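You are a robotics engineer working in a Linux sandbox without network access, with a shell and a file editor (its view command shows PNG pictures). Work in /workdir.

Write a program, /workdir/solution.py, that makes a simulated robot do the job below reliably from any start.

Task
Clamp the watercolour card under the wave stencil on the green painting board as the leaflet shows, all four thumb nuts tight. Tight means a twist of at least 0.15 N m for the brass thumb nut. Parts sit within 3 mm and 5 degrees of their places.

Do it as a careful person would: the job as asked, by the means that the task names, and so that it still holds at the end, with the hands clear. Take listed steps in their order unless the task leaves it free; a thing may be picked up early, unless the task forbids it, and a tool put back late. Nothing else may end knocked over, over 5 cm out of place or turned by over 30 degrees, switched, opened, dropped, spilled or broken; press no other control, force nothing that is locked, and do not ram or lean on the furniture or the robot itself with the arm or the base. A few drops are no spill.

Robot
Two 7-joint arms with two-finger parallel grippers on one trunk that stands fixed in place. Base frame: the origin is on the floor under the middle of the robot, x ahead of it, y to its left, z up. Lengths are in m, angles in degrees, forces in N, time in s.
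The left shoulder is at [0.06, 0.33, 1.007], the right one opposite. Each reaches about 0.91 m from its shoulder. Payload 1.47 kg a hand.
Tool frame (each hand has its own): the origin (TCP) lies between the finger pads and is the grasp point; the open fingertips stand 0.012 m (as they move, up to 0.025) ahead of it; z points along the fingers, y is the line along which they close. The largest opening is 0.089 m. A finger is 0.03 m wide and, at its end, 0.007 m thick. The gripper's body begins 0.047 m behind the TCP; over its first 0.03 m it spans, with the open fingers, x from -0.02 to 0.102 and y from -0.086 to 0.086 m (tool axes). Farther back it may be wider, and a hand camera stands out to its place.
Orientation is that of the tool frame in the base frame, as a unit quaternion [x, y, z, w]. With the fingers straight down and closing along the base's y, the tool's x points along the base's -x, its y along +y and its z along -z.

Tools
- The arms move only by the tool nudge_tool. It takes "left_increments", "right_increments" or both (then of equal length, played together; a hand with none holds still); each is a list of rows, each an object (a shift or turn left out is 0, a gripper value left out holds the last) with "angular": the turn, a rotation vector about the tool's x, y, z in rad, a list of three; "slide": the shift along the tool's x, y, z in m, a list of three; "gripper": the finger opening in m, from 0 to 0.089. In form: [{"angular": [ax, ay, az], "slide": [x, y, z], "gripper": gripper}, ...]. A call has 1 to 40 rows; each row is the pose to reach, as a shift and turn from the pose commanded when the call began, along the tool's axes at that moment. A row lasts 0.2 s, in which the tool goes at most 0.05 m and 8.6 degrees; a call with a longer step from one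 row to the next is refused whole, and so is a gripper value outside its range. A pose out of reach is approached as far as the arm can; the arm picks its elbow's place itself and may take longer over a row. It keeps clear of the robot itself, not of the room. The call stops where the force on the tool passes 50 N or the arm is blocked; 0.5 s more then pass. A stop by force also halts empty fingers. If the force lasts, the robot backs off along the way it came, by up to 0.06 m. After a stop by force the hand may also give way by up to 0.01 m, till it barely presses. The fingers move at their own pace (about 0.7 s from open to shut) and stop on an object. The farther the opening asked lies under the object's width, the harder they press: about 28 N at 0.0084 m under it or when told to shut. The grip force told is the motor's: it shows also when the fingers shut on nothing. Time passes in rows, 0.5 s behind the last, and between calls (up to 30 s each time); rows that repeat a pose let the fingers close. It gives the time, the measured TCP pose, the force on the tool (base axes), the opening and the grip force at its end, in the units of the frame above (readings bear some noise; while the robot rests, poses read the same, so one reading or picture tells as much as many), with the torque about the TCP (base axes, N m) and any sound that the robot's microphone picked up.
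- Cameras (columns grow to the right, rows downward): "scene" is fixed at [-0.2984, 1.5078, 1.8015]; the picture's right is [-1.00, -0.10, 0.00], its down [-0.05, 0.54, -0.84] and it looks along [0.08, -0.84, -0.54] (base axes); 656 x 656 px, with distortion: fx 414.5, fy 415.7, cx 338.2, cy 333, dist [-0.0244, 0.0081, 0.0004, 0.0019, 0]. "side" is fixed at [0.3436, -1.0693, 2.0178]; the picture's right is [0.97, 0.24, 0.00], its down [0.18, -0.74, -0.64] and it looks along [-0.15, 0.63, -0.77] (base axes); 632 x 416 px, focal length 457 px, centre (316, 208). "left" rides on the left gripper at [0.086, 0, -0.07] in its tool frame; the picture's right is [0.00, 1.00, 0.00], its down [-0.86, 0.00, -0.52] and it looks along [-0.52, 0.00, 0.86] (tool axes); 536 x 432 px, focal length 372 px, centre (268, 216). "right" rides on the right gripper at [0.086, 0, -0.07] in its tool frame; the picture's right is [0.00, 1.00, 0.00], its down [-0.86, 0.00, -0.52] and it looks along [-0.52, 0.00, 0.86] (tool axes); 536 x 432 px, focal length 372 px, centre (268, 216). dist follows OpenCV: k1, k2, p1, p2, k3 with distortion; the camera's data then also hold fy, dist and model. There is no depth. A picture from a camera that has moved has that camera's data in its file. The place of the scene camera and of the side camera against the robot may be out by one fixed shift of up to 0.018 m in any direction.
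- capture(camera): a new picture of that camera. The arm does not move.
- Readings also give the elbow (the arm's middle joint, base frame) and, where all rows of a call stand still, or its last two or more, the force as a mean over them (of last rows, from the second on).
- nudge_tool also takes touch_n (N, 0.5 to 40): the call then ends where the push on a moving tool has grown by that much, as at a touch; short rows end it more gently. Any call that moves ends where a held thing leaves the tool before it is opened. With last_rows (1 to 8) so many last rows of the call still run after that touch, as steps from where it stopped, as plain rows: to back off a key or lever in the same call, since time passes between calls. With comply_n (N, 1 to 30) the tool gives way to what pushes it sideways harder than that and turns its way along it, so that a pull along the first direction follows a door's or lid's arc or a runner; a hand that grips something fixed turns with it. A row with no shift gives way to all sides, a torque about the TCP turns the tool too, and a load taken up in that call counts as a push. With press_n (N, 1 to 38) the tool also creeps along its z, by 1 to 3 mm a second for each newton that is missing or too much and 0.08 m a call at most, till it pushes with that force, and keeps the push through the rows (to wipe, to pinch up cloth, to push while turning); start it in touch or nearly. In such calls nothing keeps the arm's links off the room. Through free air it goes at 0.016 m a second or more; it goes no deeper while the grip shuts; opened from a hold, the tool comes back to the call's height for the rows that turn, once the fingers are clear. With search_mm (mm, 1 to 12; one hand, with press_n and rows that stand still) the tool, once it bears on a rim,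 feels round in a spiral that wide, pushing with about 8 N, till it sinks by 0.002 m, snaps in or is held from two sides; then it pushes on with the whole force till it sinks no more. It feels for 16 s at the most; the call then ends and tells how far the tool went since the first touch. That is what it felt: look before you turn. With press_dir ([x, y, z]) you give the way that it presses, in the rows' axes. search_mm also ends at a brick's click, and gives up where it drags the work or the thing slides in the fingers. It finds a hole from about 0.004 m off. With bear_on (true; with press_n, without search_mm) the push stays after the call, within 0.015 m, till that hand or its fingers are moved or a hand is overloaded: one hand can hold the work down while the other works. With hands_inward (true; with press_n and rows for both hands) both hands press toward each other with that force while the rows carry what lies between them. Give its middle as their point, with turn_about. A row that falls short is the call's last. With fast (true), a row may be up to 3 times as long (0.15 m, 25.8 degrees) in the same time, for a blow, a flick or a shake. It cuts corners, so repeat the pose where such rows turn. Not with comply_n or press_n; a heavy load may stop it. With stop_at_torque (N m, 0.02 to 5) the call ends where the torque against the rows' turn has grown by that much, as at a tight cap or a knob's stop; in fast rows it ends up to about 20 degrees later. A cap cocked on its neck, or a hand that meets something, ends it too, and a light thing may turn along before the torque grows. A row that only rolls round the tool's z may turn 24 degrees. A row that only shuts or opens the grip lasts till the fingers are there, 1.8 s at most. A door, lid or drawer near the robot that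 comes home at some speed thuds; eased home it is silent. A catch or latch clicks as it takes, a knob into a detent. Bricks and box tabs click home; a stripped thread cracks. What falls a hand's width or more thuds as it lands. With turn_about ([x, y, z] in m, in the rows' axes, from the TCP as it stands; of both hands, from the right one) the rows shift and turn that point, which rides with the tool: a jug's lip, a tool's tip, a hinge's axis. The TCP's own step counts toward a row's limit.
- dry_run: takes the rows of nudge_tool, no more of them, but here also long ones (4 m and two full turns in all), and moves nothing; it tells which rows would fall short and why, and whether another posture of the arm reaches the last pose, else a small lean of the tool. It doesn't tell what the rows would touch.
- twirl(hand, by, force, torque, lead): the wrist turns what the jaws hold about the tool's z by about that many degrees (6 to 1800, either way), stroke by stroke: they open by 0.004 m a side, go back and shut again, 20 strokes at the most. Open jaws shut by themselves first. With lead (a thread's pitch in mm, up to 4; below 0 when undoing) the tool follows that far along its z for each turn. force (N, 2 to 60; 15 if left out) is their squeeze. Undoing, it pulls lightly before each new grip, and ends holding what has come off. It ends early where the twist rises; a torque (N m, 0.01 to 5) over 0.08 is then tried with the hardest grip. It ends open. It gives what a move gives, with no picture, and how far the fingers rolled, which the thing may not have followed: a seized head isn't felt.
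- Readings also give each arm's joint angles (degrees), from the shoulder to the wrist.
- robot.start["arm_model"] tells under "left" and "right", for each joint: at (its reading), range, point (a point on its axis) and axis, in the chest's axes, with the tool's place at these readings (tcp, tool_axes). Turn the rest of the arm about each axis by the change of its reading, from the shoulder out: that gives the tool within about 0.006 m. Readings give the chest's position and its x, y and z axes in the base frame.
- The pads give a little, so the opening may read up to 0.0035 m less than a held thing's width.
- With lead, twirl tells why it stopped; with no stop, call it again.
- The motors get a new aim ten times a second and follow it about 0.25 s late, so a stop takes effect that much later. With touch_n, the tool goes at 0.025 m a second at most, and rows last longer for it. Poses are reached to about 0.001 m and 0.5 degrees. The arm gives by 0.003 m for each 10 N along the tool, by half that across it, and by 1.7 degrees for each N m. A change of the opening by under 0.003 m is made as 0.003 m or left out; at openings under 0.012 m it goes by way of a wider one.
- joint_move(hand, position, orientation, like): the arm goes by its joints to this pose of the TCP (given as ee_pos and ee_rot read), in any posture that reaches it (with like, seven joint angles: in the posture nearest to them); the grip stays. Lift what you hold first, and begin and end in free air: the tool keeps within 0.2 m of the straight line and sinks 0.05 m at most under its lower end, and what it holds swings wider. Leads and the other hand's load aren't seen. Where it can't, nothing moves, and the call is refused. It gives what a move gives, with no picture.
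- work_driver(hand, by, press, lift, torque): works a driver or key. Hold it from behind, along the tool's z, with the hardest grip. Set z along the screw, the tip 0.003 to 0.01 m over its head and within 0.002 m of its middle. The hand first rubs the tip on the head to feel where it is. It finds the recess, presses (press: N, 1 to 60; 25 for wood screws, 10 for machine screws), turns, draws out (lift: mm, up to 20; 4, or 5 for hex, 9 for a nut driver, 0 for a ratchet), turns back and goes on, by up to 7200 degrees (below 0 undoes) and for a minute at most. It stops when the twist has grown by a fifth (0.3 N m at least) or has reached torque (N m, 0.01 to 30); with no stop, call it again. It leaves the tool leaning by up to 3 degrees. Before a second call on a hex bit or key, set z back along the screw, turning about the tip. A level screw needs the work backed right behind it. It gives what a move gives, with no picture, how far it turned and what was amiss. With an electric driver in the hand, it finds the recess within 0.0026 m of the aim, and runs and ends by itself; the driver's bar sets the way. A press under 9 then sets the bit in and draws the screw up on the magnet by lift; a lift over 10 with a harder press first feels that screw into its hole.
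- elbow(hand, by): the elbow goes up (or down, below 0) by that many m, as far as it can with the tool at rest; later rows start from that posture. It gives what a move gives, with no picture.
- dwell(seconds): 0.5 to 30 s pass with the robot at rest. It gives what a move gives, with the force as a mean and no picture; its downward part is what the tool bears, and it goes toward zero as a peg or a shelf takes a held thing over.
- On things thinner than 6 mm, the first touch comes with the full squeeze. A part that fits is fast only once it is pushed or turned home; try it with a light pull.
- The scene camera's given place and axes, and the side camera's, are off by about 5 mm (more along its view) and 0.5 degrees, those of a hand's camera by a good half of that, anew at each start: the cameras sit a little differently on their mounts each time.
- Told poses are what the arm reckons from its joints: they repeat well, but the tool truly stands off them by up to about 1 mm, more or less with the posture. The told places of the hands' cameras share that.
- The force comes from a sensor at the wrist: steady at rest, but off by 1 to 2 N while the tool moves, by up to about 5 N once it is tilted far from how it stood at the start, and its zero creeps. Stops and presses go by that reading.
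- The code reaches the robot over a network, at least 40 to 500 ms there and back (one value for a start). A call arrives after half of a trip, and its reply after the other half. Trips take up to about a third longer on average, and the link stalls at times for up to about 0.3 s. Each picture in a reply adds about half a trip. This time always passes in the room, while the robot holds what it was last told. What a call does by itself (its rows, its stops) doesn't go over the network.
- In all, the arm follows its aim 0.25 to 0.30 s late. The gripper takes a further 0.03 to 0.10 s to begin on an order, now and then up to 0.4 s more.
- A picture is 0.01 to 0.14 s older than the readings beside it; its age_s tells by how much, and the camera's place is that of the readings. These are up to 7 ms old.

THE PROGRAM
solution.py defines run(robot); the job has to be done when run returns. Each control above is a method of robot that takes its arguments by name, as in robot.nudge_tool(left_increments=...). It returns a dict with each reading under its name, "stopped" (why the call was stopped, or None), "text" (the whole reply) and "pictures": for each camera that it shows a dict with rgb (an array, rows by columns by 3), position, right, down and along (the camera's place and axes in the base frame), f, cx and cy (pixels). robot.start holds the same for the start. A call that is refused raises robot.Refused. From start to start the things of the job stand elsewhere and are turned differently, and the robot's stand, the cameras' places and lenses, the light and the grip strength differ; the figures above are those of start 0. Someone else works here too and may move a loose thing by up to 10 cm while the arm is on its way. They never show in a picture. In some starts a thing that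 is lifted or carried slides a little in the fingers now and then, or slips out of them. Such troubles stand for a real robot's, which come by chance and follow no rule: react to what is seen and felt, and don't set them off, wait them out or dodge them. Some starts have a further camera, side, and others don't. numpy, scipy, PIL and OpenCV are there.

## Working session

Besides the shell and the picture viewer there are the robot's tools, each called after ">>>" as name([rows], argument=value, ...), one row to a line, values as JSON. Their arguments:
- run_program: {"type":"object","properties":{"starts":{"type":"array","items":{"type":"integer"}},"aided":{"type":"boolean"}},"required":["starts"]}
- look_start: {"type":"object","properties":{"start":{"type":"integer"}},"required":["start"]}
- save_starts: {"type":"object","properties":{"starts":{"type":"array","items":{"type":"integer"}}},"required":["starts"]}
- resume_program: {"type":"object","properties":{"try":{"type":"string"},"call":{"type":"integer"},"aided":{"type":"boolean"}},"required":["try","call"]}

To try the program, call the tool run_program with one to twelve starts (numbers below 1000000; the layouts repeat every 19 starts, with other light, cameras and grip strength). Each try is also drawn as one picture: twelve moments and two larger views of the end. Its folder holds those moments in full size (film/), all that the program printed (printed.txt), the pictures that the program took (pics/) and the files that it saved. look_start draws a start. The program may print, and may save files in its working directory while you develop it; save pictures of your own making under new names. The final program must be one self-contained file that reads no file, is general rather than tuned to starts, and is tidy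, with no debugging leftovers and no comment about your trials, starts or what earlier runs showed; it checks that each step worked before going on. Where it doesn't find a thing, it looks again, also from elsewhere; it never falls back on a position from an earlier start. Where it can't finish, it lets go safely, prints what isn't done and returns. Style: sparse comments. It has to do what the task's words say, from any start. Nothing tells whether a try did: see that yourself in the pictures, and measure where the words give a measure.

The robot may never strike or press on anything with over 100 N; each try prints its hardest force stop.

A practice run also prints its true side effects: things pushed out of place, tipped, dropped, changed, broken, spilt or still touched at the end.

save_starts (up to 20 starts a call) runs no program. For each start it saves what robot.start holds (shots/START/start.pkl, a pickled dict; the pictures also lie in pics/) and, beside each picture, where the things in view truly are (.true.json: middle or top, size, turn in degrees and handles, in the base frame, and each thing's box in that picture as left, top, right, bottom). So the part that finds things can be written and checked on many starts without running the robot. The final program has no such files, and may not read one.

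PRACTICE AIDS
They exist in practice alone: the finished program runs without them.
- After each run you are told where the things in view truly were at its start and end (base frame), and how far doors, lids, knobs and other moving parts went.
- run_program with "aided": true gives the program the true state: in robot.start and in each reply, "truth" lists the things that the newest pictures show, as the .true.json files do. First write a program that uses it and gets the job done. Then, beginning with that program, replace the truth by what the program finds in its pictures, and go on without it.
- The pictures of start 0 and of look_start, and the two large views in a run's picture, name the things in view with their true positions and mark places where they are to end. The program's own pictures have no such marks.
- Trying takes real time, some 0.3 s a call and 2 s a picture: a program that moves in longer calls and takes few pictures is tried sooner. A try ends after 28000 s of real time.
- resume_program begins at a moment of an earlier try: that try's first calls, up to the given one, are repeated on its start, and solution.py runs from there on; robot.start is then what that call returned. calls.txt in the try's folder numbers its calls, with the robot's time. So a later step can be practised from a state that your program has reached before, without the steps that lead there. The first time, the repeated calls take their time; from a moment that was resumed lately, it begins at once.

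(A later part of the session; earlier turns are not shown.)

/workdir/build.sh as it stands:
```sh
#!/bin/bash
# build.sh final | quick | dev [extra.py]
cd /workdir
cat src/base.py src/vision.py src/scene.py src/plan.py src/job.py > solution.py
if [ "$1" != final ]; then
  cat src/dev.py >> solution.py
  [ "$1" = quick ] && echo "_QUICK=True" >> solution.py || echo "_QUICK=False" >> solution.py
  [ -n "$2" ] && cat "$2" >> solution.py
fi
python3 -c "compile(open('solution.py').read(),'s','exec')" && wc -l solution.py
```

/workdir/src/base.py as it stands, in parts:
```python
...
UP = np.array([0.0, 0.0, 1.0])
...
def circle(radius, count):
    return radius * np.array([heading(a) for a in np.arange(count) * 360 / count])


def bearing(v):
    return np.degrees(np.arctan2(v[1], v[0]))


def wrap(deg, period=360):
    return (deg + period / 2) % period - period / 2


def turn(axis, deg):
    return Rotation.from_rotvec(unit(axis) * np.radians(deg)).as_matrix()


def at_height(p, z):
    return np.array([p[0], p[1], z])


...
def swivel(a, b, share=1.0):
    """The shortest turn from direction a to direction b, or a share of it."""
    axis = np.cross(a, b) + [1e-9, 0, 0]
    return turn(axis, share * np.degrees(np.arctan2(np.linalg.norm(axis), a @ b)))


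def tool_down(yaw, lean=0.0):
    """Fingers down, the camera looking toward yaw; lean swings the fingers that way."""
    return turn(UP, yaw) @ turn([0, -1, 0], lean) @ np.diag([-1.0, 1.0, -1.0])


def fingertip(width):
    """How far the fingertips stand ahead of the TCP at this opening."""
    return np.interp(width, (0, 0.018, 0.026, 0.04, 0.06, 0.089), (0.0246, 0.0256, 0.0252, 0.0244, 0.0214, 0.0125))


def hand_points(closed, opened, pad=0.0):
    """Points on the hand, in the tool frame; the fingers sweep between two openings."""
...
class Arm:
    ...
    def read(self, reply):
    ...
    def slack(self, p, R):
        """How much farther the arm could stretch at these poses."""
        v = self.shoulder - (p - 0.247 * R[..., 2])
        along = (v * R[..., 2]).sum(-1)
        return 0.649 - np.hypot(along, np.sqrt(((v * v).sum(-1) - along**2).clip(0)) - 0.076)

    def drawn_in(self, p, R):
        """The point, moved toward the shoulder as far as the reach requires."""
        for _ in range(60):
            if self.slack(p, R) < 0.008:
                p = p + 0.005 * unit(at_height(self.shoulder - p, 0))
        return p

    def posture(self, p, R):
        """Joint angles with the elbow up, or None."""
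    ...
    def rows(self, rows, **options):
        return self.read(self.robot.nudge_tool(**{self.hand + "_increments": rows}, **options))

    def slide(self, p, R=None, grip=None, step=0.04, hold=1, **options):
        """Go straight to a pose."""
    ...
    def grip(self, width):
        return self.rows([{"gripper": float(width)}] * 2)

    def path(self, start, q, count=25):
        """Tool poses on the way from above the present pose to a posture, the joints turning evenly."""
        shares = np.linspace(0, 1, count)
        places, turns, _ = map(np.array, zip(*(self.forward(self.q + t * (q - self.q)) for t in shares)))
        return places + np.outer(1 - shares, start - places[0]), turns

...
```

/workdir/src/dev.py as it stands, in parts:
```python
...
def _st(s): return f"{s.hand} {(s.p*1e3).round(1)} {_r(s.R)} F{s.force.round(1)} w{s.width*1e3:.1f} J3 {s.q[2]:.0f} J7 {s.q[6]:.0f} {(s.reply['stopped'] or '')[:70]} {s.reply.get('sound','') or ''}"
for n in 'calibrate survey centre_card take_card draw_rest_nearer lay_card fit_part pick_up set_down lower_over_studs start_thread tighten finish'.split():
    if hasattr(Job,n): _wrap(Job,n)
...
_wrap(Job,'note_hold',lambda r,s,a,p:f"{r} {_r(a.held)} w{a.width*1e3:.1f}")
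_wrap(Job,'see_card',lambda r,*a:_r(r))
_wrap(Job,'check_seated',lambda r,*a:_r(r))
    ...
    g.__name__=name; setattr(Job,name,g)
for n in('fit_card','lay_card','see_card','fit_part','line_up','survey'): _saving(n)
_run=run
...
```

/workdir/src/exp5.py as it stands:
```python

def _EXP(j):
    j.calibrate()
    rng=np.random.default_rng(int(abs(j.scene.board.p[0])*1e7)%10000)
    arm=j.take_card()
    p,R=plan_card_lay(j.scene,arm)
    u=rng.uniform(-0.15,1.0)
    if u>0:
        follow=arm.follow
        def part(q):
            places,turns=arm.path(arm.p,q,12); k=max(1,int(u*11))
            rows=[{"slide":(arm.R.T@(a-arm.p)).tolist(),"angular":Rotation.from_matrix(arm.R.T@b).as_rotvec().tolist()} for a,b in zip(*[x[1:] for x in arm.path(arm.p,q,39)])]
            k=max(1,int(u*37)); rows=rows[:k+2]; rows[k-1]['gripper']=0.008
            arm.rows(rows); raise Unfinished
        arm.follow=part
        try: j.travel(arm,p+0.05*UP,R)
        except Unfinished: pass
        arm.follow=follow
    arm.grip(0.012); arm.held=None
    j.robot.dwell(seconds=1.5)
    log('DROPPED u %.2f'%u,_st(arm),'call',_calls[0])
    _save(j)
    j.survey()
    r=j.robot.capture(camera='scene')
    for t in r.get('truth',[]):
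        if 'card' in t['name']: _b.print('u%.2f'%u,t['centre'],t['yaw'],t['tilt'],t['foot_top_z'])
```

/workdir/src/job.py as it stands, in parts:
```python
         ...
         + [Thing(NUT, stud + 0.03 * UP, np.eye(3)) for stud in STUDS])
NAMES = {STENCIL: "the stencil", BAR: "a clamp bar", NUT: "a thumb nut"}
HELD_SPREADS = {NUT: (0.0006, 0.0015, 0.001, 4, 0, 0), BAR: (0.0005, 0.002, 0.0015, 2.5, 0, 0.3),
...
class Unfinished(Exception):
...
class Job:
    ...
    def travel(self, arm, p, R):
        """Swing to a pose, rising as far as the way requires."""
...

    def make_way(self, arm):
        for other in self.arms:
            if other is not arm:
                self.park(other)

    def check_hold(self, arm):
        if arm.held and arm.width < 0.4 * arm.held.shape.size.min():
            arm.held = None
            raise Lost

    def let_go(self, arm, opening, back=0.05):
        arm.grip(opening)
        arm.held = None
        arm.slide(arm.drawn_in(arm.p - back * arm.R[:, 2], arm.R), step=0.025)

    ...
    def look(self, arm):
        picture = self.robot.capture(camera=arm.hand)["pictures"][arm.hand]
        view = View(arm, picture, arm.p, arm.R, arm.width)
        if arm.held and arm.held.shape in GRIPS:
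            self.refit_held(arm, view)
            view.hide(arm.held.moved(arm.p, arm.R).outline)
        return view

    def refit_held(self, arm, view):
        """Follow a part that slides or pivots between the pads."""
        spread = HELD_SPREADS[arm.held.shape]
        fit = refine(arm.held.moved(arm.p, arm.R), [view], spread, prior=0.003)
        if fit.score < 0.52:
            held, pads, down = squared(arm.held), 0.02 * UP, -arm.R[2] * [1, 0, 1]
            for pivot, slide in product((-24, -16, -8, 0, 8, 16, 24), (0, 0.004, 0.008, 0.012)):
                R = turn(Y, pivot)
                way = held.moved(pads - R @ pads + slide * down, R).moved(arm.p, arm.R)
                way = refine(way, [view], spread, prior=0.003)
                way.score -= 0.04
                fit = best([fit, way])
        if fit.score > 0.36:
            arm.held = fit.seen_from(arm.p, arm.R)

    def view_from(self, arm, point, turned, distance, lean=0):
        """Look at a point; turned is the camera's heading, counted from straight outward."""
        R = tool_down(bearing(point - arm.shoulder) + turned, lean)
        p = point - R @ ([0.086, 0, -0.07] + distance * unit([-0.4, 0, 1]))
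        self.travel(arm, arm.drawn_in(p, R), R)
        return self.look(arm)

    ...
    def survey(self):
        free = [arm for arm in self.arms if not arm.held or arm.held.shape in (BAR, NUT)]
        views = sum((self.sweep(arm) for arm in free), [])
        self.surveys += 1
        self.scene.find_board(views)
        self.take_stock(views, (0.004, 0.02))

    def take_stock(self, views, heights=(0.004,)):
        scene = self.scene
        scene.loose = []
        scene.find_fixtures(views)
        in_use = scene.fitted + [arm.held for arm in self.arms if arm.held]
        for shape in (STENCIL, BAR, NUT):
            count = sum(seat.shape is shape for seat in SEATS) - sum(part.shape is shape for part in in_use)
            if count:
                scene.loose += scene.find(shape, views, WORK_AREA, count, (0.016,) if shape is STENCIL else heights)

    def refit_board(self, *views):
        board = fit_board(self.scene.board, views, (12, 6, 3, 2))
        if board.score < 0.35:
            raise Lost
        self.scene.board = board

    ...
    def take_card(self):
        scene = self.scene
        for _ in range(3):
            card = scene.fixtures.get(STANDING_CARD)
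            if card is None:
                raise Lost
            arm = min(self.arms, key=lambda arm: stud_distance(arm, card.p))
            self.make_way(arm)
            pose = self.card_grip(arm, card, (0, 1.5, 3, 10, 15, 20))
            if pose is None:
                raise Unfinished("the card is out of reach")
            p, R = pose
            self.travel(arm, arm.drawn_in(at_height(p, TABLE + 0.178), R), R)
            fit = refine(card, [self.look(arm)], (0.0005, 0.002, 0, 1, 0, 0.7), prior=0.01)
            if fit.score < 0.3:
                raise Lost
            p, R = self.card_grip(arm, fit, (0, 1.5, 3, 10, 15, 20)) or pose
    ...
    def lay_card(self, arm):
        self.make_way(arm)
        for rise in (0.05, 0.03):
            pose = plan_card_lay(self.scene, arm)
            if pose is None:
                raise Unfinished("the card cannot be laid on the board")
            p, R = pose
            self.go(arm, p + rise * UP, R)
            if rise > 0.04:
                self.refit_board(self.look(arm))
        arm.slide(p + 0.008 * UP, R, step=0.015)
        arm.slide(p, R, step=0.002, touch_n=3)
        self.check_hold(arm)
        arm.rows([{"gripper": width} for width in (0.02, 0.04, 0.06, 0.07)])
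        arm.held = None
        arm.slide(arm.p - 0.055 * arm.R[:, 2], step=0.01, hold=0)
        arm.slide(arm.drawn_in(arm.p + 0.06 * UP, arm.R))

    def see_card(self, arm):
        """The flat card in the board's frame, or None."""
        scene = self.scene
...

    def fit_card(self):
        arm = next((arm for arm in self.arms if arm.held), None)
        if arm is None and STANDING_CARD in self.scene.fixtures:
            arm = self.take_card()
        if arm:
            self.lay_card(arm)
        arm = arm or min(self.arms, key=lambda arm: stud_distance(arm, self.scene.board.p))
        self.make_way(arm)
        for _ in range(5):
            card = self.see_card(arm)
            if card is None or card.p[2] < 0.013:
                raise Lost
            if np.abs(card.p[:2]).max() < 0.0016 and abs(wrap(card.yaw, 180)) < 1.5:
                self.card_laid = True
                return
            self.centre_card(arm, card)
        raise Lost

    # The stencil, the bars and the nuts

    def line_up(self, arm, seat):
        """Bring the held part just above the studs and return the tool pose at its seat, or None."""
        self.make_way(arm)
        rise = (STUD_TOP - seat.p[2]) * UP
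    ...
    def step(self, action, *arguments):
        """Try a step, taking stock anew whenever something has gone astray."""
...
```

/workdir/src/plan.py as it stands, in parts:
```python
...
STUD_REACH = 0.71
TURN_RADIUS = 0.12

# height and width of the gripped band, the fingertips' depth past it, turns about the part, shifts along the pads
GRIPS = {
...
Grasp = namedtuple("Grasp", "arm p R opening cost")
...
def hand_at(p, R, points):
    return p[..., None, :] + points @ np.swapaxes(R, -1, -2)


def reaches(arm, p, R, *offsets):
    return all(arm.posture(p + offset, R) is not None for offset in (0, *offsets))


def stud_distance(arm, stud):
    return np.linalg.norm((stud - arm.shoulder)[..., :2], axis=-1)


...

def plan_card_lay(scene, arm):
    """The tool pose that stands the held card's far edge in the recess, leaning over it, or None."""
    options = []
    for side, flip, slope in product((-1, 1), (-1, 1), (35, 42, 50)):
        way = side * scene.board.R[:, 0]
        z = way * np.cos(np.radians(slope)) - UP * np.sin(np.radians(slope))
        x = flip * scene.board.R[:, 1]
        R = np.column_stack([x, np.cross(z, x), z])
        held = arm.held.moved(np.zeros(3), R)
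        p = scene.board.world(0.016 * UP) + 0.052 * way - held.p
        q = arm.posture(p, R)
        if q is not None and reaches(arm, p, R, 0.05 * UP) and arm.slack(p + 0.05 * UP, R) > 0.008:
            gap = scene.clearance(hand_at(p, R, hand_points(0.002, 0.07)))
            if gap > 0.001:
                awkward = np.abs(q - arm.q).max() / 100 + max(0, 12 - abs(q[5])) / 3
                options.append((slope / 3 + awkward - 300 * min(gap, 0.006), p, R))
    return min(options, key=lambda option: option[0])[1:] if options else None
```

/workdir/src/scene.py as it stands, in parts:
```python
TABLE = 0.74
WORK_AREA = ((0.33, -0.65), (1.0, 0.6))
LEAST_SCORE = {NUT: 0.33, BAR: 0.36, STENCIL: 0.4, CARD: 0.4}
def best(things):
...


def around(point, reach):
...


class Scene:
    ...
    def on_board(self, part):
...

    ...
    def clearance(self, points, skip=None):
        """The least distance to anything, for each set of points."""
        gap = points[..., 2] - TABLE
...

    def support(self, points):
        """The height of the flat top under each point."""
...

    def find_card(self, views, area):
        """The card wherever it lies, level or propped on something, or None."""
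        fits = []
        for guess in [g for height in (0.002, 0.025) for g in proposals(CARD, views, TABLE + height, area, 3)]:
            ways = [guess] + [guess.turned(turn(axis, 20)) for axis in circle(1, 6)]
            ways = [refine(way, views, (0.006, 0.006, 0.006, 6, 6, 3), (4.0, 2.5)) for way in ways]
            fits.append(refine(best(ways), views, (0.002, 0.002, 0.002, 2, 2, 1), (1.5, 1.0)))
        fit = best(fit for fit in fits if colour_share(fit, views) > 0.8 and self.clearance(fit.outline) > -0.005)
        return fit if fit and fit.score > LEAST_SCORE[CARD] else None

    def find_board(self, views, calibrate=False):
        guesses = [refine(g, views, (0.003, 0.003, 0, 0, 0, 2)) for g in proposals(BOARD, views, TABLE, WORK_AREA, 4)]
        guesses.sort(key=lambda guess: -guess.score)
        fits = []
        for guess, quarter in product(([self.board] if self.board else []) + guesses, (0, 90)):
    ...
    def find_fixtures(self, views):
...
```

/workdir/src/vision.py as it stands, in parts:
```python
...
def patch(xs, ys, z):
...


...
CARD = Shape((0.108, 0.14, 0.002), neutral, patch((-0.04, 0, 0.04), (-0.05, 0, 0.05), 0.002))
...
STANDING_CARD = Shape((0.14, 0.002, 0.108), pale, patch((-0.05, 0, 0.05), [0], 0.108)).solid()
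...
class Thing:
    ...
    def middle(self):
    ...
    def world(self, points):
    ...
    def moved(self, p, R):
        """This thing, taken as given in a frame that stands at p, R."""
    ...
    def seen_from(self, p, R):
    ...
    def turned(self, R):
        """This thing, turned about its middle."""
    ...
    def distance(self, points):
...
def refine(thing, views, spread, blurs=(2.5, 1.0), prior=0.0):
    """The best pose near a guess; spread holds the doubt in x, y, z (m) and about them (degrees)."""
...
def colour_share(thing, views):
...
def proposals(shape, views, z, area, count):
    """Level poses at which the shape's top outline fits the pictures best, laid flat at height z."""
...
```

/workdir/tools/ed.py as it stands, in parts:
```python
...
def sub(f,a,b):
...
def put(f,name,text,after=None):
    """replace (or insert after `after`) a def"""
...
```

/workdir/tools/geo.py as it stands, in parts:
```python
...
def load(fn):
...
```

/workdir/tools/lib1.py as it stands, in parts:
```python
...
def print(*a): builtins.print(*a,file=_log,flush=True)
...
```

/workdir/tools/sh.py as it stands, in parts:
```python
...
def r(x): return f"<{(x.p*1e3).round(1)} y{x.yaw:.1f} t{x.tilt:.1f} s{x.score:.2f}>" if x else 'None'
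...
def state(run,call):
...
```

```bash
cd /workdir; python3 - <<'E'
import sys; sys.path.insert(0,'tools')
from ed import *
put('plan','plan_card_lay','''
def card_in_hand(middle, axis):
    """The card squared up between the pads, with this axis of it along the fingers."""
    R = np.column_stack([UP, X, Y] if axis == 0 else [X, UP, -Y])
    return Thing(CARD, middle * [1, 0, 1] - 0.001 * R[:, 2], R)


def slanted(way, normal, slope, flip):
    """Fingers pointing that way along a plane and down into it, with the pads one above the other."""
    x = flip * np.cross(normal, way)
    z = turn(np.cross(normal, way), slope) @ way
    return np.column_stack([x, np.cross(z, x), z])


def plan_card_lay(scene, arm, held):
    """The tool pose that stands the held card's far edge in the recess, leaning over it, or None."""
    axis, options = np.abs(held.R[2, :2]).argmax(), []
    half = CARD.size[axis] / 2
    for side, flip, slope in product((-1, 1), (-1, 1), (35, 42, 50)):
        way = side * scene.board.R[:, axis]
        R = slanted(way, UP, slope, flip)
        p = scene.board.world(0.016 * UP) + (half - 0.002) * way - R @ (held.middle + half * UP)
        q = arm.posture(p, R)
        if q is not None and reaches(arm, p, R, 0.05 * UP) and arm.slack(p + 0.05 * UP, R) > 0.008:
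            gap = scene.clearance(hand_at(p, R, hand_points(0.002, 0.07)))
            if gap > 0.001:
                awkward = np.abs(q - arm.q).max() / 100 + max(0, 12 - abs(q[5])) / 3
                options.append((slope / 3 + awkward - 300 * min(gap, 0.006), p, R))
    return min(options, key=lambda option: option[0])[1:] if options else None


def plan_scoop(scene, arms, card):
    """A grasp that slips one finger under a free edge of the card, and the card as it will be held; or None."""
    hand, options = hand_points(SCOOP_OPENING, SCOOP_OPENING, 0.001), []
    shifts = (0, -0.02, 0.02, -0.04, 0.04)
    for axis, side, flip, slope, shift, depth in product((0, 1), (-1, 1), (-1, 1), range(15, 56, 10), shifts,
                                                         (0.024, 0.018, 0.012)):
        way, half = side * card.R[:, axis], CARD.size[axis] / 2
        R = slanted(way, card.R[:, 2], slope, flip)
        edge = card.middle - half * way + shift * R[:, 0]
        p = edge + flip * (SCOOP_OPENING / 2 - 0.004) * R[:, 1] + (depth - fingertip(SCOOP_OPENING)) * R[:, 2]
        gap = scene.clearance(hand_at(p - np.outer((0, 0.015, 0.04), R[:, 2]), R, hand), card).min()
        if gap > 0.001 and depth * np.tan(np.radians(slope)) < SCOOP_OPENING - 0.009:
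            held = card_in_hand(np.array([-shift, 0, fingertip(0) - depth - 0.002 + half]), axis)
            cost = slope / 15 - 200 * depth + 30 * abs(shift) + axis - 500 * min(gap, 0.004)
            options += [(Grasp(arm, p, R, SCOOP_OPENING, cost + 3 * stud_distance(arm, p)), held) for arm in arms]
    for grasp, held in sorted(options, key=lambda option: option[0].cost):
        arm, p, R = grasp[:3]
        if reaches(arm, p, R, -0.04 * R[:, 2], 0.06 * UP) and plan_card_lay(scene, arm, held):
            return grasp, held
    return None
''')
sub('plan','TURN_RADIUS = 0.12\n','TURN_RADIUS = 0.12\nSCOOP_OPENING = 0.036\n')
E
cat > tools/t16.py <<'E'
import sys,re; sys.path.insert(0,'/workdir/tools')
from sh import *
for n in sys.argv[1:]:
    run=f'023_start{n}'; j=state(run,999); c=Thing(CARD,*pickle.load(open(f'/tmp/card{n}.pkl','rb')))
    t0=time.time(); P=plan_scoop(j.scene,j.arms,c)
    if P:
        g,h=P; print(n,g.arm.hand,(g.p*1e3).round(),'z',g.R[:,2].round(2),'y',g.R[:,1].round(2),'cost %.1f'%g.cost,(h.middle*1e3).round(),'slope %.0f'%np.degrees(np.arcsin(-g.R[:,2]@c.R[:,2])),g.arm.posture(g.p,g.R).round(),'%.1fs'%(time.time()-t0))
    else: print(n,None,'%.1fs'%(time.time()-t0))
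E
python3 tools/t16.py 76 77 78 79 80 81 82 83 84 86 87; python3 - <<'E'
import sys; sys.path.insert(0,'/workdir/tools')
from sh import *
print(slanted(X,UP,30,1), slanted(X,UP,30,-1))
E
```

```text
76 right [608. -57. 797.] z [ 0.31  0.82 -0.49] y [-0.18 -0.46 -0.87] cost -4.0 [ 0.  0. 53.] slope 15 [ 15.  34.   0. 114. 103.  47. -53.] 1.1s
77 left [663.  93. 804.] z [ 0.67 -0.48 -0.56] y [-0.48  0.3  -0.83] cost -2.6 [ 0.  0. 69.] slope 15 [ 11.  44.   0. 118. -33. -40. -76.] 1.1s
78 left [750. 110. 781.] z [ 0.44  0.58 -0.69] y [ 0.31 -0.82 -0.48] cost 2.0 [ 0.  0. 75.] slope 55 [ 30.  63.   0.  59. -54.  63.  69.] 1.2s
79 left [736. 199. 796.] z [ 0.79  0.17 -0.58] y [-0.58 -0.09 -0.81] cost -1.8 [ 0.  0. 59.] slope 15 [  13.   41.    0.   99. -118.   23.   44.] 1.2s
80 left [590. 184. 796.] z [-0.15 -0.8  -0.58] y [ 0.12  0.57 -0.81] cost 0.4 [-20.   0.  65.] slope 25 [ -3.  40.   0.  99.  57.  71. 131.] 1.2s
81 None 1.1s
82 left [597. 270. 795.] z [-0.14 -0.86 -0.5 ] y [ 0.06  0.49 -0.87] cost -2.0 [ 0.  0. 69.] slope 15 [-14.  46.   0.  91.  54.  82. 129.] 1.2s
83 None 1.2s
84 left [580. 172. 792.] z [ 0.72  0.16 -0.68] y [-0.68 -0.05 -0.73] cost -2.3 [40.  0. 53.] slope 25 [  21.   22.    0.  128. -114.   27.   45.] 1.3s
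86 right [584. -70. 797.] z [ 0.14  0.81 -0.57] y [-0.14 -0.56 -0.82] cost -0.9 [ 0.  0. 75.] slope 25 [ 13.  32.   0. 114.  86.  49. -45.] 1.2s
87 left [569. 300. 800.] z [ 0.85  0.13 -0.51] y [-0.5  -0.07 -0.86] cost -1.8 [ 0.  0. 65.] slope 15 [   7.   16.    0.  141. -158.   37.   80.] 1.3s
[[ 0.     0.5    0.866]
 [ 1.    -0.     0.   ]
 [ 0.     0.866 -0.5  ]] [[-0.    -0.5    0.866]
 [-1.     0.     0.   ]
 [-0.    -0.866 -0.5  ]]
```

```bash
cd /workdir; cat > /tmp/a.py <<'E'
import sys,re; sys.path.insert(0,'/workdir/tools')
from sh import *
for n in (81,83):
    j=state(f'023_start{n}',999); card=Thing(CARD,*pickle.load(open(f'/tmp/card{n}.pkl','rb'))); scene=j.scene
    print(n,'corners',(card.world(patch((-.054,.054),(-.07,.07),0))*1e3).round(), r(scene.board))
    hand=hand_points(SCOOP_OPENING, SCOOP_OPENING, 0.001)
    for axis,side in product((0,1),(-1,1)):
        B=[]
        for flip,slope,shift,depth in product((-1,1),range(15,56,10),(0,-.02,.02,-.04,.04,-.055,.055),(.024,.018,.012)):
            way, half = side * card.R[:, axis], CARD.size[axis] / 2
            R = slanted(way, card.R[:, 2], slope, flip)
            edge = card.middle - half * way + shift * R[:, 0]
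            p = edge + flip * (SCOOP_OPENING / 2 - 0.004) * R[:, 1] + (depth - fingertip(SCOOP_OPENING)) * R[:, 2]
            gap = scene.clearance(hand_at(p - np.outer((0, 0.015, 0.04), R[:, 2]), R, hand), card).min()
            B.append((gap,slope,shift,depth,max(a.slack(p,R) for a in j.arms)))
        B.sort(reverse=True); print(axis,side,way.round(2),np.array(B[:3]).round(4).tolist())
E
python3 /tmp/a.py
```

```text
81 corners [[748. -57. 779.]
 [649.  39. 757.]
 [823.  21. 785.]
 [724. 117. 763.]] <[704.4 -54.8 740. ] y81.8 t0.0 s0.88>
0 -1 [-0.69 -0.72 -0.05] [[0.0128, 35.0, 0.02, 0.012, -0.1354], [0.0127, 55.0, 0.02, 0.012, -0.0822], [0.0127, 55.0, -0.02, 0.012, -0.0822]]
0 1 [0.69 0.72 0.05] [[0.0005, 55.0, 0.055, 0.012, 0.1204], [0.0005, 55.0, -0.055, 0.012, 0.1204], [0.0004, 45.0, 0.055, 0.012, 0.1371]]
1 -1 [ 0.71 -0.69  0.15] [[-0.0006, 55.0, 0.02, 0.012, 0.1898], [-0.0006, 55.0, -0.02, 0.012, 0.1898], [-0.0019, 55.0, 0.02, 0.018, 0.1851]]
1 1 [-0.71  0.69 -0.15] [[0.0111, 55.0, 0.055, 0.012, -0.1482], [0.0111, 55.0, -0.055, 0.012, -0.1482], [0.0101, 45.0, -0.055, 0.012, -0.1699]]
83 corners [[818. -15. 739.]
 [811. 125. 739.]
 [917. -10. 781.]
 [910. 130. 781.]] <[683.6 -23.5 740. ] y152.1 t0.0 s0.60>
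0 -1 [-0.92 -0.05 -0.39] [[-0.0227, 55.0, 0.055, 0.012, -0.1941], [-0.0227, 55.0, -0.055, 0.012, -0.1941], [-0.0227, 55.0, 0.055, 0.018, -0.1926]]
0 1 [0.92 0.05 0.39] [[-0.0199, 55.0, 0.055, 0.012, 0.0453], [-0.0199, 55.0, -0.055, 0.012, 0.0453], [-0.0199, 55.0, 0.04, 0.012, 0.0482]]
1 -1 [ 0.05 -1.    0.  ] [[0.0132, 35.0, 0.04, 0.012, -0.048], [0.011, 45.0, 0.04, 0.012, -0.0367], [0.01, 35.0, 0.04, 0.018, -0.0501]]
1 1 [-0.05  1.   -0.  ] [[-0.0003, 55.0, -0.02, 0.012, -0.0525], [-0.0005, 55.0, 0.0, 0.012, -0.0352], [-0.0009, 45.0, -0.02, 0.012, -0.0573]]
```

```bash
cd /workdir; python3 - <<'E'
import sys; sys.path.insert(0,'tools')
from ed import *
put('plan','card_in_hand','')
put('plan','plan_card_lay','''
def plan_card_lay(scene, arm, held):
    """The tool pose that stands the held card's far edge in the recess, leaning over it, or None."""
    axis, options = np.abs(held.R[2, :2]).argmax(), []
    half, ahead = CARD.size[axis] / 2, held.R[:, axis] * np.sign(held.R[2, axis])
    for side, flip, slope in product((-1, 1), (-1, 1), (35, 42, 50)):
        way = side * scene.board.R[:, axis]
        R = slanted(way, UP, slope, flip) @ swivel(ahead, UP)
        p = scene.board.world(0.016 * UP) + (half - 0.002) * way - R @ (held.middle + half * ahead)
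        q = arm.posture(p, R)
        if q is not None and reaches(arm, p, R, 0.05 * UP) and arm.slack(p + 0.05 * UP, R) > 0.008:
            gap = scene.clearance(hand_at(p, R, hand_points(0.002, 0.07)))
            if gap > 0.001:
                awkward = np.abs(q - arm.q).max() / 100 + max(0, 12 - abs(q[5])) / 3
                options.append((slope / 3 + awkward - 300 * min(gap, 0.006), p, R))
    return min(options, key=lambda option: option[0])[1:] if options else None
''')
put('plan','scoop_poses','''
def scoop_poses(card):
    """Ways to slip one finger under an edge of the card: cost, tool pose, and the card as it will be held."""
    normal = card.R[:, 2]
    for axis, side, flip, shift, skew in product((0, 1), (-1, 1), (-1, 1), np.linspace(-0.42, 0.42, 7), (0, -35, 35)):
        inward = side * card.R[:, axis]
        way = turn(normal, skew) @ inward
        edge = card.middle - CARD.size[axis] / 2 * inward + shift * CARD.size[1 - axis] * card.R[:, 1 - axis]
        squared_up = card.seen_from(edge, slanted(way, normal, 0, flip))
        for slope, depth in product(range(15, 56, 10), (0.024, 0.018, 0.013) + (0.009,) * (not skew)):
            if depth * np.tan(np.radians(slope)) < SCOOP_OPENING - 0.009:
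                R = slanted(way, normal, slope, flip)
                bite = np.array([-0.015 * flip * np.sign(skew), 0, fingertip(SCOOP_OPENING) - depth])
                p = edge - R @ bite + flip * (SCOOP_OPENING / 2 - 0.0035) * R[:, 1]
                cost = slope / 15 - 200 * depth + 4 * abs(shift) + axis + abs(skew) / 12
                yield cost, p, R, squared_up.moved(bite - 0.001 * UP, np.eye(3))
''',after='plan_card_lay')
put('plan','plan_scoop','''
def plan_scoop(scene, arms, card):
    """The cheapest scoop after which the card can be laid: the grasp and the held card, or None."""
    hand, options = hand_points(SCOOP_OPENING, SCOOP_OPENING), []
    for (cost, p, R, held), arm in product(scoop_poses(card), arms):
        if arm.slack(p, R) > 0.006:
            gap = scene.clearance(hand_at(p - np.outer((0, 0.015, 0.04), R[:, 2]), R, hand), card).min()
            if gap > 0.001:
                cost += 3 * stud_distance(arm, p) - 600 * min(gap, 0.005)
                options.append((Grasp(arm, p, R, SCOOP_OPENING, cost), held))
    for grasp, held in sorted(options, key=lambda option: option[0].cost):
        arm, p, R = grasp[:3]
        if reaches(arm, p, R, -0.04 * R[:, 2]) and plan_card_lay(scene, arm, held):
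            return grasp, held
    return None
''')
E
sed -i "s/(h.middle\*1e3).round(),/(h.middle*1e3).round(),h.R[2].round(2),/" tools/t16.py
python3 tools/t16.py 76 77 78 79 80 81 82 83 84 86 87
```

```text
76 right [608. -56. 798.] z [ 0.31  0.82 -0.49] y [-0.18 -0.46 -0.87] cost -5.0 [-0. -0. 54.] [1. 0. 0.] slope 15 [ 15.  34.   0. 114. 103.  47. -53.] 5.6s
77 left [655.  80. 805.] z [ 0.67 -0.48 -0.56] y [-0.48  0.3  -0.83] cost -3.3 [-15.   0.  70.] [-0. -1. -0.] slope 15 [ 22.  33.   0. 109. 145.  20. 118.] 4.4s
78 left [747. 108. 785.] z [ 0.44  0.58 -0.69] y [ 0.31 -0.82 -0.48] cost 1.2 [ 0. -0. 81.] [-0.  1. -0.] slope 55 [ 30.  63.   0.  60. -54.  63.  69.] 4.9s
79 left [736. 200. 797.] z [ 0.79  0.17 -0.58] y [-0.58 -0.09 -0.81] cost -3.0 [ 0.  0. 60.] [1. 0. 0.] slope 15 [  13.   41.    0.   99. -118.   23.   43.] 2.2s
80 left [591. 186. 798.] z [-0.15 -0.8  -0.58] y [ 0.12  0.57 -0.81] cost -0.9 [-20.   0.  69.] [-1. -0.  0.] slope 25 [ -3.  40.   0.  99.  56.  72. 131.] 5.3s
81 right [736. -49. 799.] z [ 0.59  0.46 -0.66] y [-0.38 -0.56 -0.74] cost 2.5 [-59.  -0.  69.] [ 1.  0. -0.] slope 45 [ 25.  48.   0.  86. 102.  10. -32.] 3.0s
82 left [597. 272. 798.] z [-0.13 -0.76 -0.64] y [ 0.09  0.63 -0.77] cost -2.3 [ 0. -0. 76.] [0. 1. 0.] slope 25 [-11.  41.   0.  96.  48.  74. 133.] 4.9s
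83 left [900. 130. 789.] z [ 0.68 -0.55 -0.49] y [ 0.13 -0.57  0.81] cost 3.8 [-80.  -0.  40.] [ 0.57 -0.82  0.  ] slope 45 [ 11.  82.   0.  35.  77.  24. -22.] 1.8s
84 left [581. 171. 793.] z [ 0.72  0.16 -0.68] y [-0.68 -0.05 -0.73] cost -3.4 [39.  0. 54.] [1. 0. 0.] slope 25 [  21.   22.    0.  128. -114.   27.   45.] 3.2s
86 right [584. -70. 798.] z [ 0.14  0.81 -0.57] y [-0.14 -0.56 -0.82] cost -1.9 [ 0. -0. 76.] [ 0. -1.  0.] slope 25 [ 13.  32.   0. 114.  86.  49. -45.] 4.0s
87 left [588. 244. 794.] z [ 0.85  0.13 -0.51] y [-0.5  -0.07 -0.86] cost -3.5 [-59.   0.  54.] [ 1. -0.  0.] slope 15 [  15.   21.    0.  135. -147.   38.   74.] 2.7s
```

```bash
cd /workdir; for n in 76 77 78 79 80 81 82 83 84 85 86 87; do sed -n '/DROPPED/,$p' runs/023_start$n/log.txt | grep -c "STANDING" ; done | tr '\n' ' '; python3 - <<'E'
import sys; sys.path.insert(0,'tools')
from ed import *
sub('job','''        scene = self.scene
        scene.loose = []
        scene.find_fixtures(views)
        in_use = scene.fitted + [arm.held for arm in self.arms if arm.held]
''','''        scene = self.scene
        scene.find_fixtures(views)
        in_use = scene.fitted + [arm.held for arm in self.arms if arm.held]
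        if not (self.card_laid or in_use or STANDING_CARD in scene.fixtures):
            if scene.find_card(views, WORK_AREA):
                return
        scene.loose = []
''')
put('scene','find_card','''
    def find_card(self, views, area):
        """Find the card wherever it lies, level or propped on something."""
        self.fixtures.pop(CARD, None)
        fits = []
        for guess in [g for height in (0.002, 0.025) for g in proposals(CARD, views, TABLE + height, area, 3)]:
            ways = [guess] + [guess.turned(turn(axis, 20)) for axis in circle(1, 6)]
            ways = [refine(way, views, (0.006, 0.006, 0.006, 6, 6, 3), (4.0, 2.5)) for way in ways]
            fits.append(refine(best(ways), views, (0.002, 0.002, 0.002, 2, 2, 1), (1.5, 1.0)))
        fit = best(fit for fit in fits if colour_share(fit, views) > 0.8 and self.clearance(fit.outline) > -0.005)
        if fit and fit.score > LEAST_SCORE[CARD]:
            self.fixtures[CARD] = fit
        return CARD in self.fixtures
''')
sub('job','''            held = fit.seen_from(arm.p, arm.R)
            across = X * np.sign(held.R[0, 0])
            arm.held = Thing(STANDING_CARD, held.p * [1, 0, 1], np.column_stack([across, np.cross(-UP, across), -UP]))
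''','''            middle = fit.seen_from(arm.p, arm.R).middle * [1, 0, 1]
            arm.held = Thing(CARD, middle - 0.001 * Y, np.column_stack([UP, X, Y]))
''')
sub('job','pose = plan_card_lay(self.scene, arm)','pose = plan_card_lay(self.scene, arm, arm.held)')
sub('job','''        arm.slide(arm.drawn_in(arm.p + 0.06 * UP, arm.R))

''','''        arm.slide(arm.drawn_in(arm.p + 0.06 * UP, arm.R))
        self.scene.fixtures[CARD] = self.scene.on_board(CARD_SEAT)

''')
sub('job','NAMES = {','CARD_SEAT = Thing(CARD, 0.016 * UP, np.eye(3))\nNAMES = {')
put('job','see_card','''
    def see_card(self):
        """Look closely at the card where it was laid or last seen."""
        scene = self.scene
        card = scene.fixtures[CARD]
        arm = self.nearest_arm(card.p)
        arm.grip(0.089)
        views = [self.view_from(arm, card.middle, turned, 0.25) for turned in (-80, 80)]
        if scene.board.distance(card.middle) < 0.01:
            self.refit_board(*views)
        card = scene.fixtures[CARD] = refine(card, views, (0.002, 0.002, 0.0005, 0.5, 0.5, 1.5))
        if card.score < 0.6 and not scene.find_card(views, around(card.p, 0.2)):
            raise Lost
        return scene.fixtures[CARD]
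''')
put('job','nearest_arm','''
    def nearest_arm(self, point):
        """The arm that best reaches a point, with the other one out of its way."""
        arm = min(self.arms, key=lambda arm: stud_distance(arm, point))
        self.make_way(arm)
        return arm
''',after='make_way')
sub('job','''            arm = min(self.arms, key=lambda arm: stud_distance(arm, card.p))
            self.make_way(arm)
            pose = self.card_grip''','''            arm = self.nearest_arm(card.p)
            pose = self.card_grip''')
put('job','scoop_card','''
    def scoop_card(self, card):
        """Take up a card that lies propped on something; None if no edge of it can be had."""
        plan = plan_scoop(self.scene, self.arms, card)
        if plan is None:
            return None
        (arm, p, R, opening, _), held = plan
        self.make_way(arm)
        arm.grip(opening)
        self.travel(arm, p - 0.04 * R[:, 2], R)
        fit = refine(card, [self.look(arm)], (0.001, 0.001, 0.001, 0.3, 0.3, 0.3), prior=0.01)
        if fit.score < 0.3:
            raise Lost
        arm.slide(p + fit.middle - card.middle, R, step=0.002, touch_n=3)
        arm.rows([{"gripper": width} for width in (0.028, 0.02, 0.012, 0, 0)])
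        arm.held = held
        del self.scene.fixtures[CARD]
        arm.slide(arm.drawn_in(arm.p + 0.08 * UP, arm.R), step=0.006, hold=3)
        self.check_hold(arm)
        return arm
''',after='see_card')
put('job','centre_card','''
    def centre_card(self, card):
        """Drag the card into the recess under the fingertips."""
        board, arm = self.scene.board, self.nearest_arm(card.p)
        p = card.middle + (fingertip(0) + 0.001) * UP
        R = tool_down(bearing(p - arm.shoulder) - 120)
        arm.grip(0)
        self.travel(arm, p + 0.03 * UP, R)
        arm.slide(p + 0.008 * UP, R)
        arm.slide(p - 0.004 * UP, R, step=0.001, touch_n=2)
        shift, spin = arm.R.T @ at_height(board.p - card.middle, 0), np.radians(wrap(card.yaw - board.yaw, 180)) * UP
        shares = np.r_[np.zeros(4), np.linspace(0, 1, 24), 1, 1]
        arm.rows([{"slide": (t * shift).tolist(), "angular": (t * spin).tolist()} for t in shares], press_n=3)
        self.let_go(arm, 0, 0.04)
        self.scene.fixtures[CARD] = self.scene.on_board(CARD_SEAT)
''')
put('job','fit_card','''
    def fit_card(self):
        scene = self.scene
        arm = next((arm for arm in self.arms if arm.held), None)
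        if arm is None and CARD not in scene.fixtures:
            arm = self.take_card()
        for _ in range(6):
            if arm:
                self.lay_card(arm)
            card = self.see_card()
            shift = np.linalg.norm(card.middle - scene.on_board(CARD_SEAT).middle)
            spin = max(abs(wrap(card.yaw - scene.board.yaw, 180)), card.tilt)
            if shift < 0.002 and spin < 1.5:
                del scene.fixtures[CARD]
                self.card_laid = True
                return
            arm = None if shift < 0.04 and card.tilt < 4 and spin < 25 else self.scoop_card(card)
            if arm is None:
                if scene.support(card.middle[None])[0] < scene.board.p[2] + 0.017 or shift > 0.14:
                    raise Unfinished("the card lies where it cannot be taken up")
                self.centre_card(card)
        raise Lost
''')
E
sed -i "s/'calibrate survey centre_card/'calibrate survey scoop_card centre_card/; s/^_wrap(None,'choose_part'.*/_wrap(None,'plan_scoop',lambda r,*a:_r(r))/" src/dev.py
python3 - <<'E'
s=open('/workdir/src/exp5.py').read()
s=s.replace("plan_card_lay(j.scene,arm)","plan_card_lay(j.scene,arm,arm.held)").replace("    j.survey()\n","    j.step(j.fit_card)\n").replace("rng.uniform(-0.15,1.0)","rng.uniform(0,1.0)")
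open('/workdir/src/exp5.py','w').write(s)
E
./build.sh dev src/exp5.py
```

```text
0 0 0 0 0 0 0 0 0 1 0 0 1720 solution.py
```

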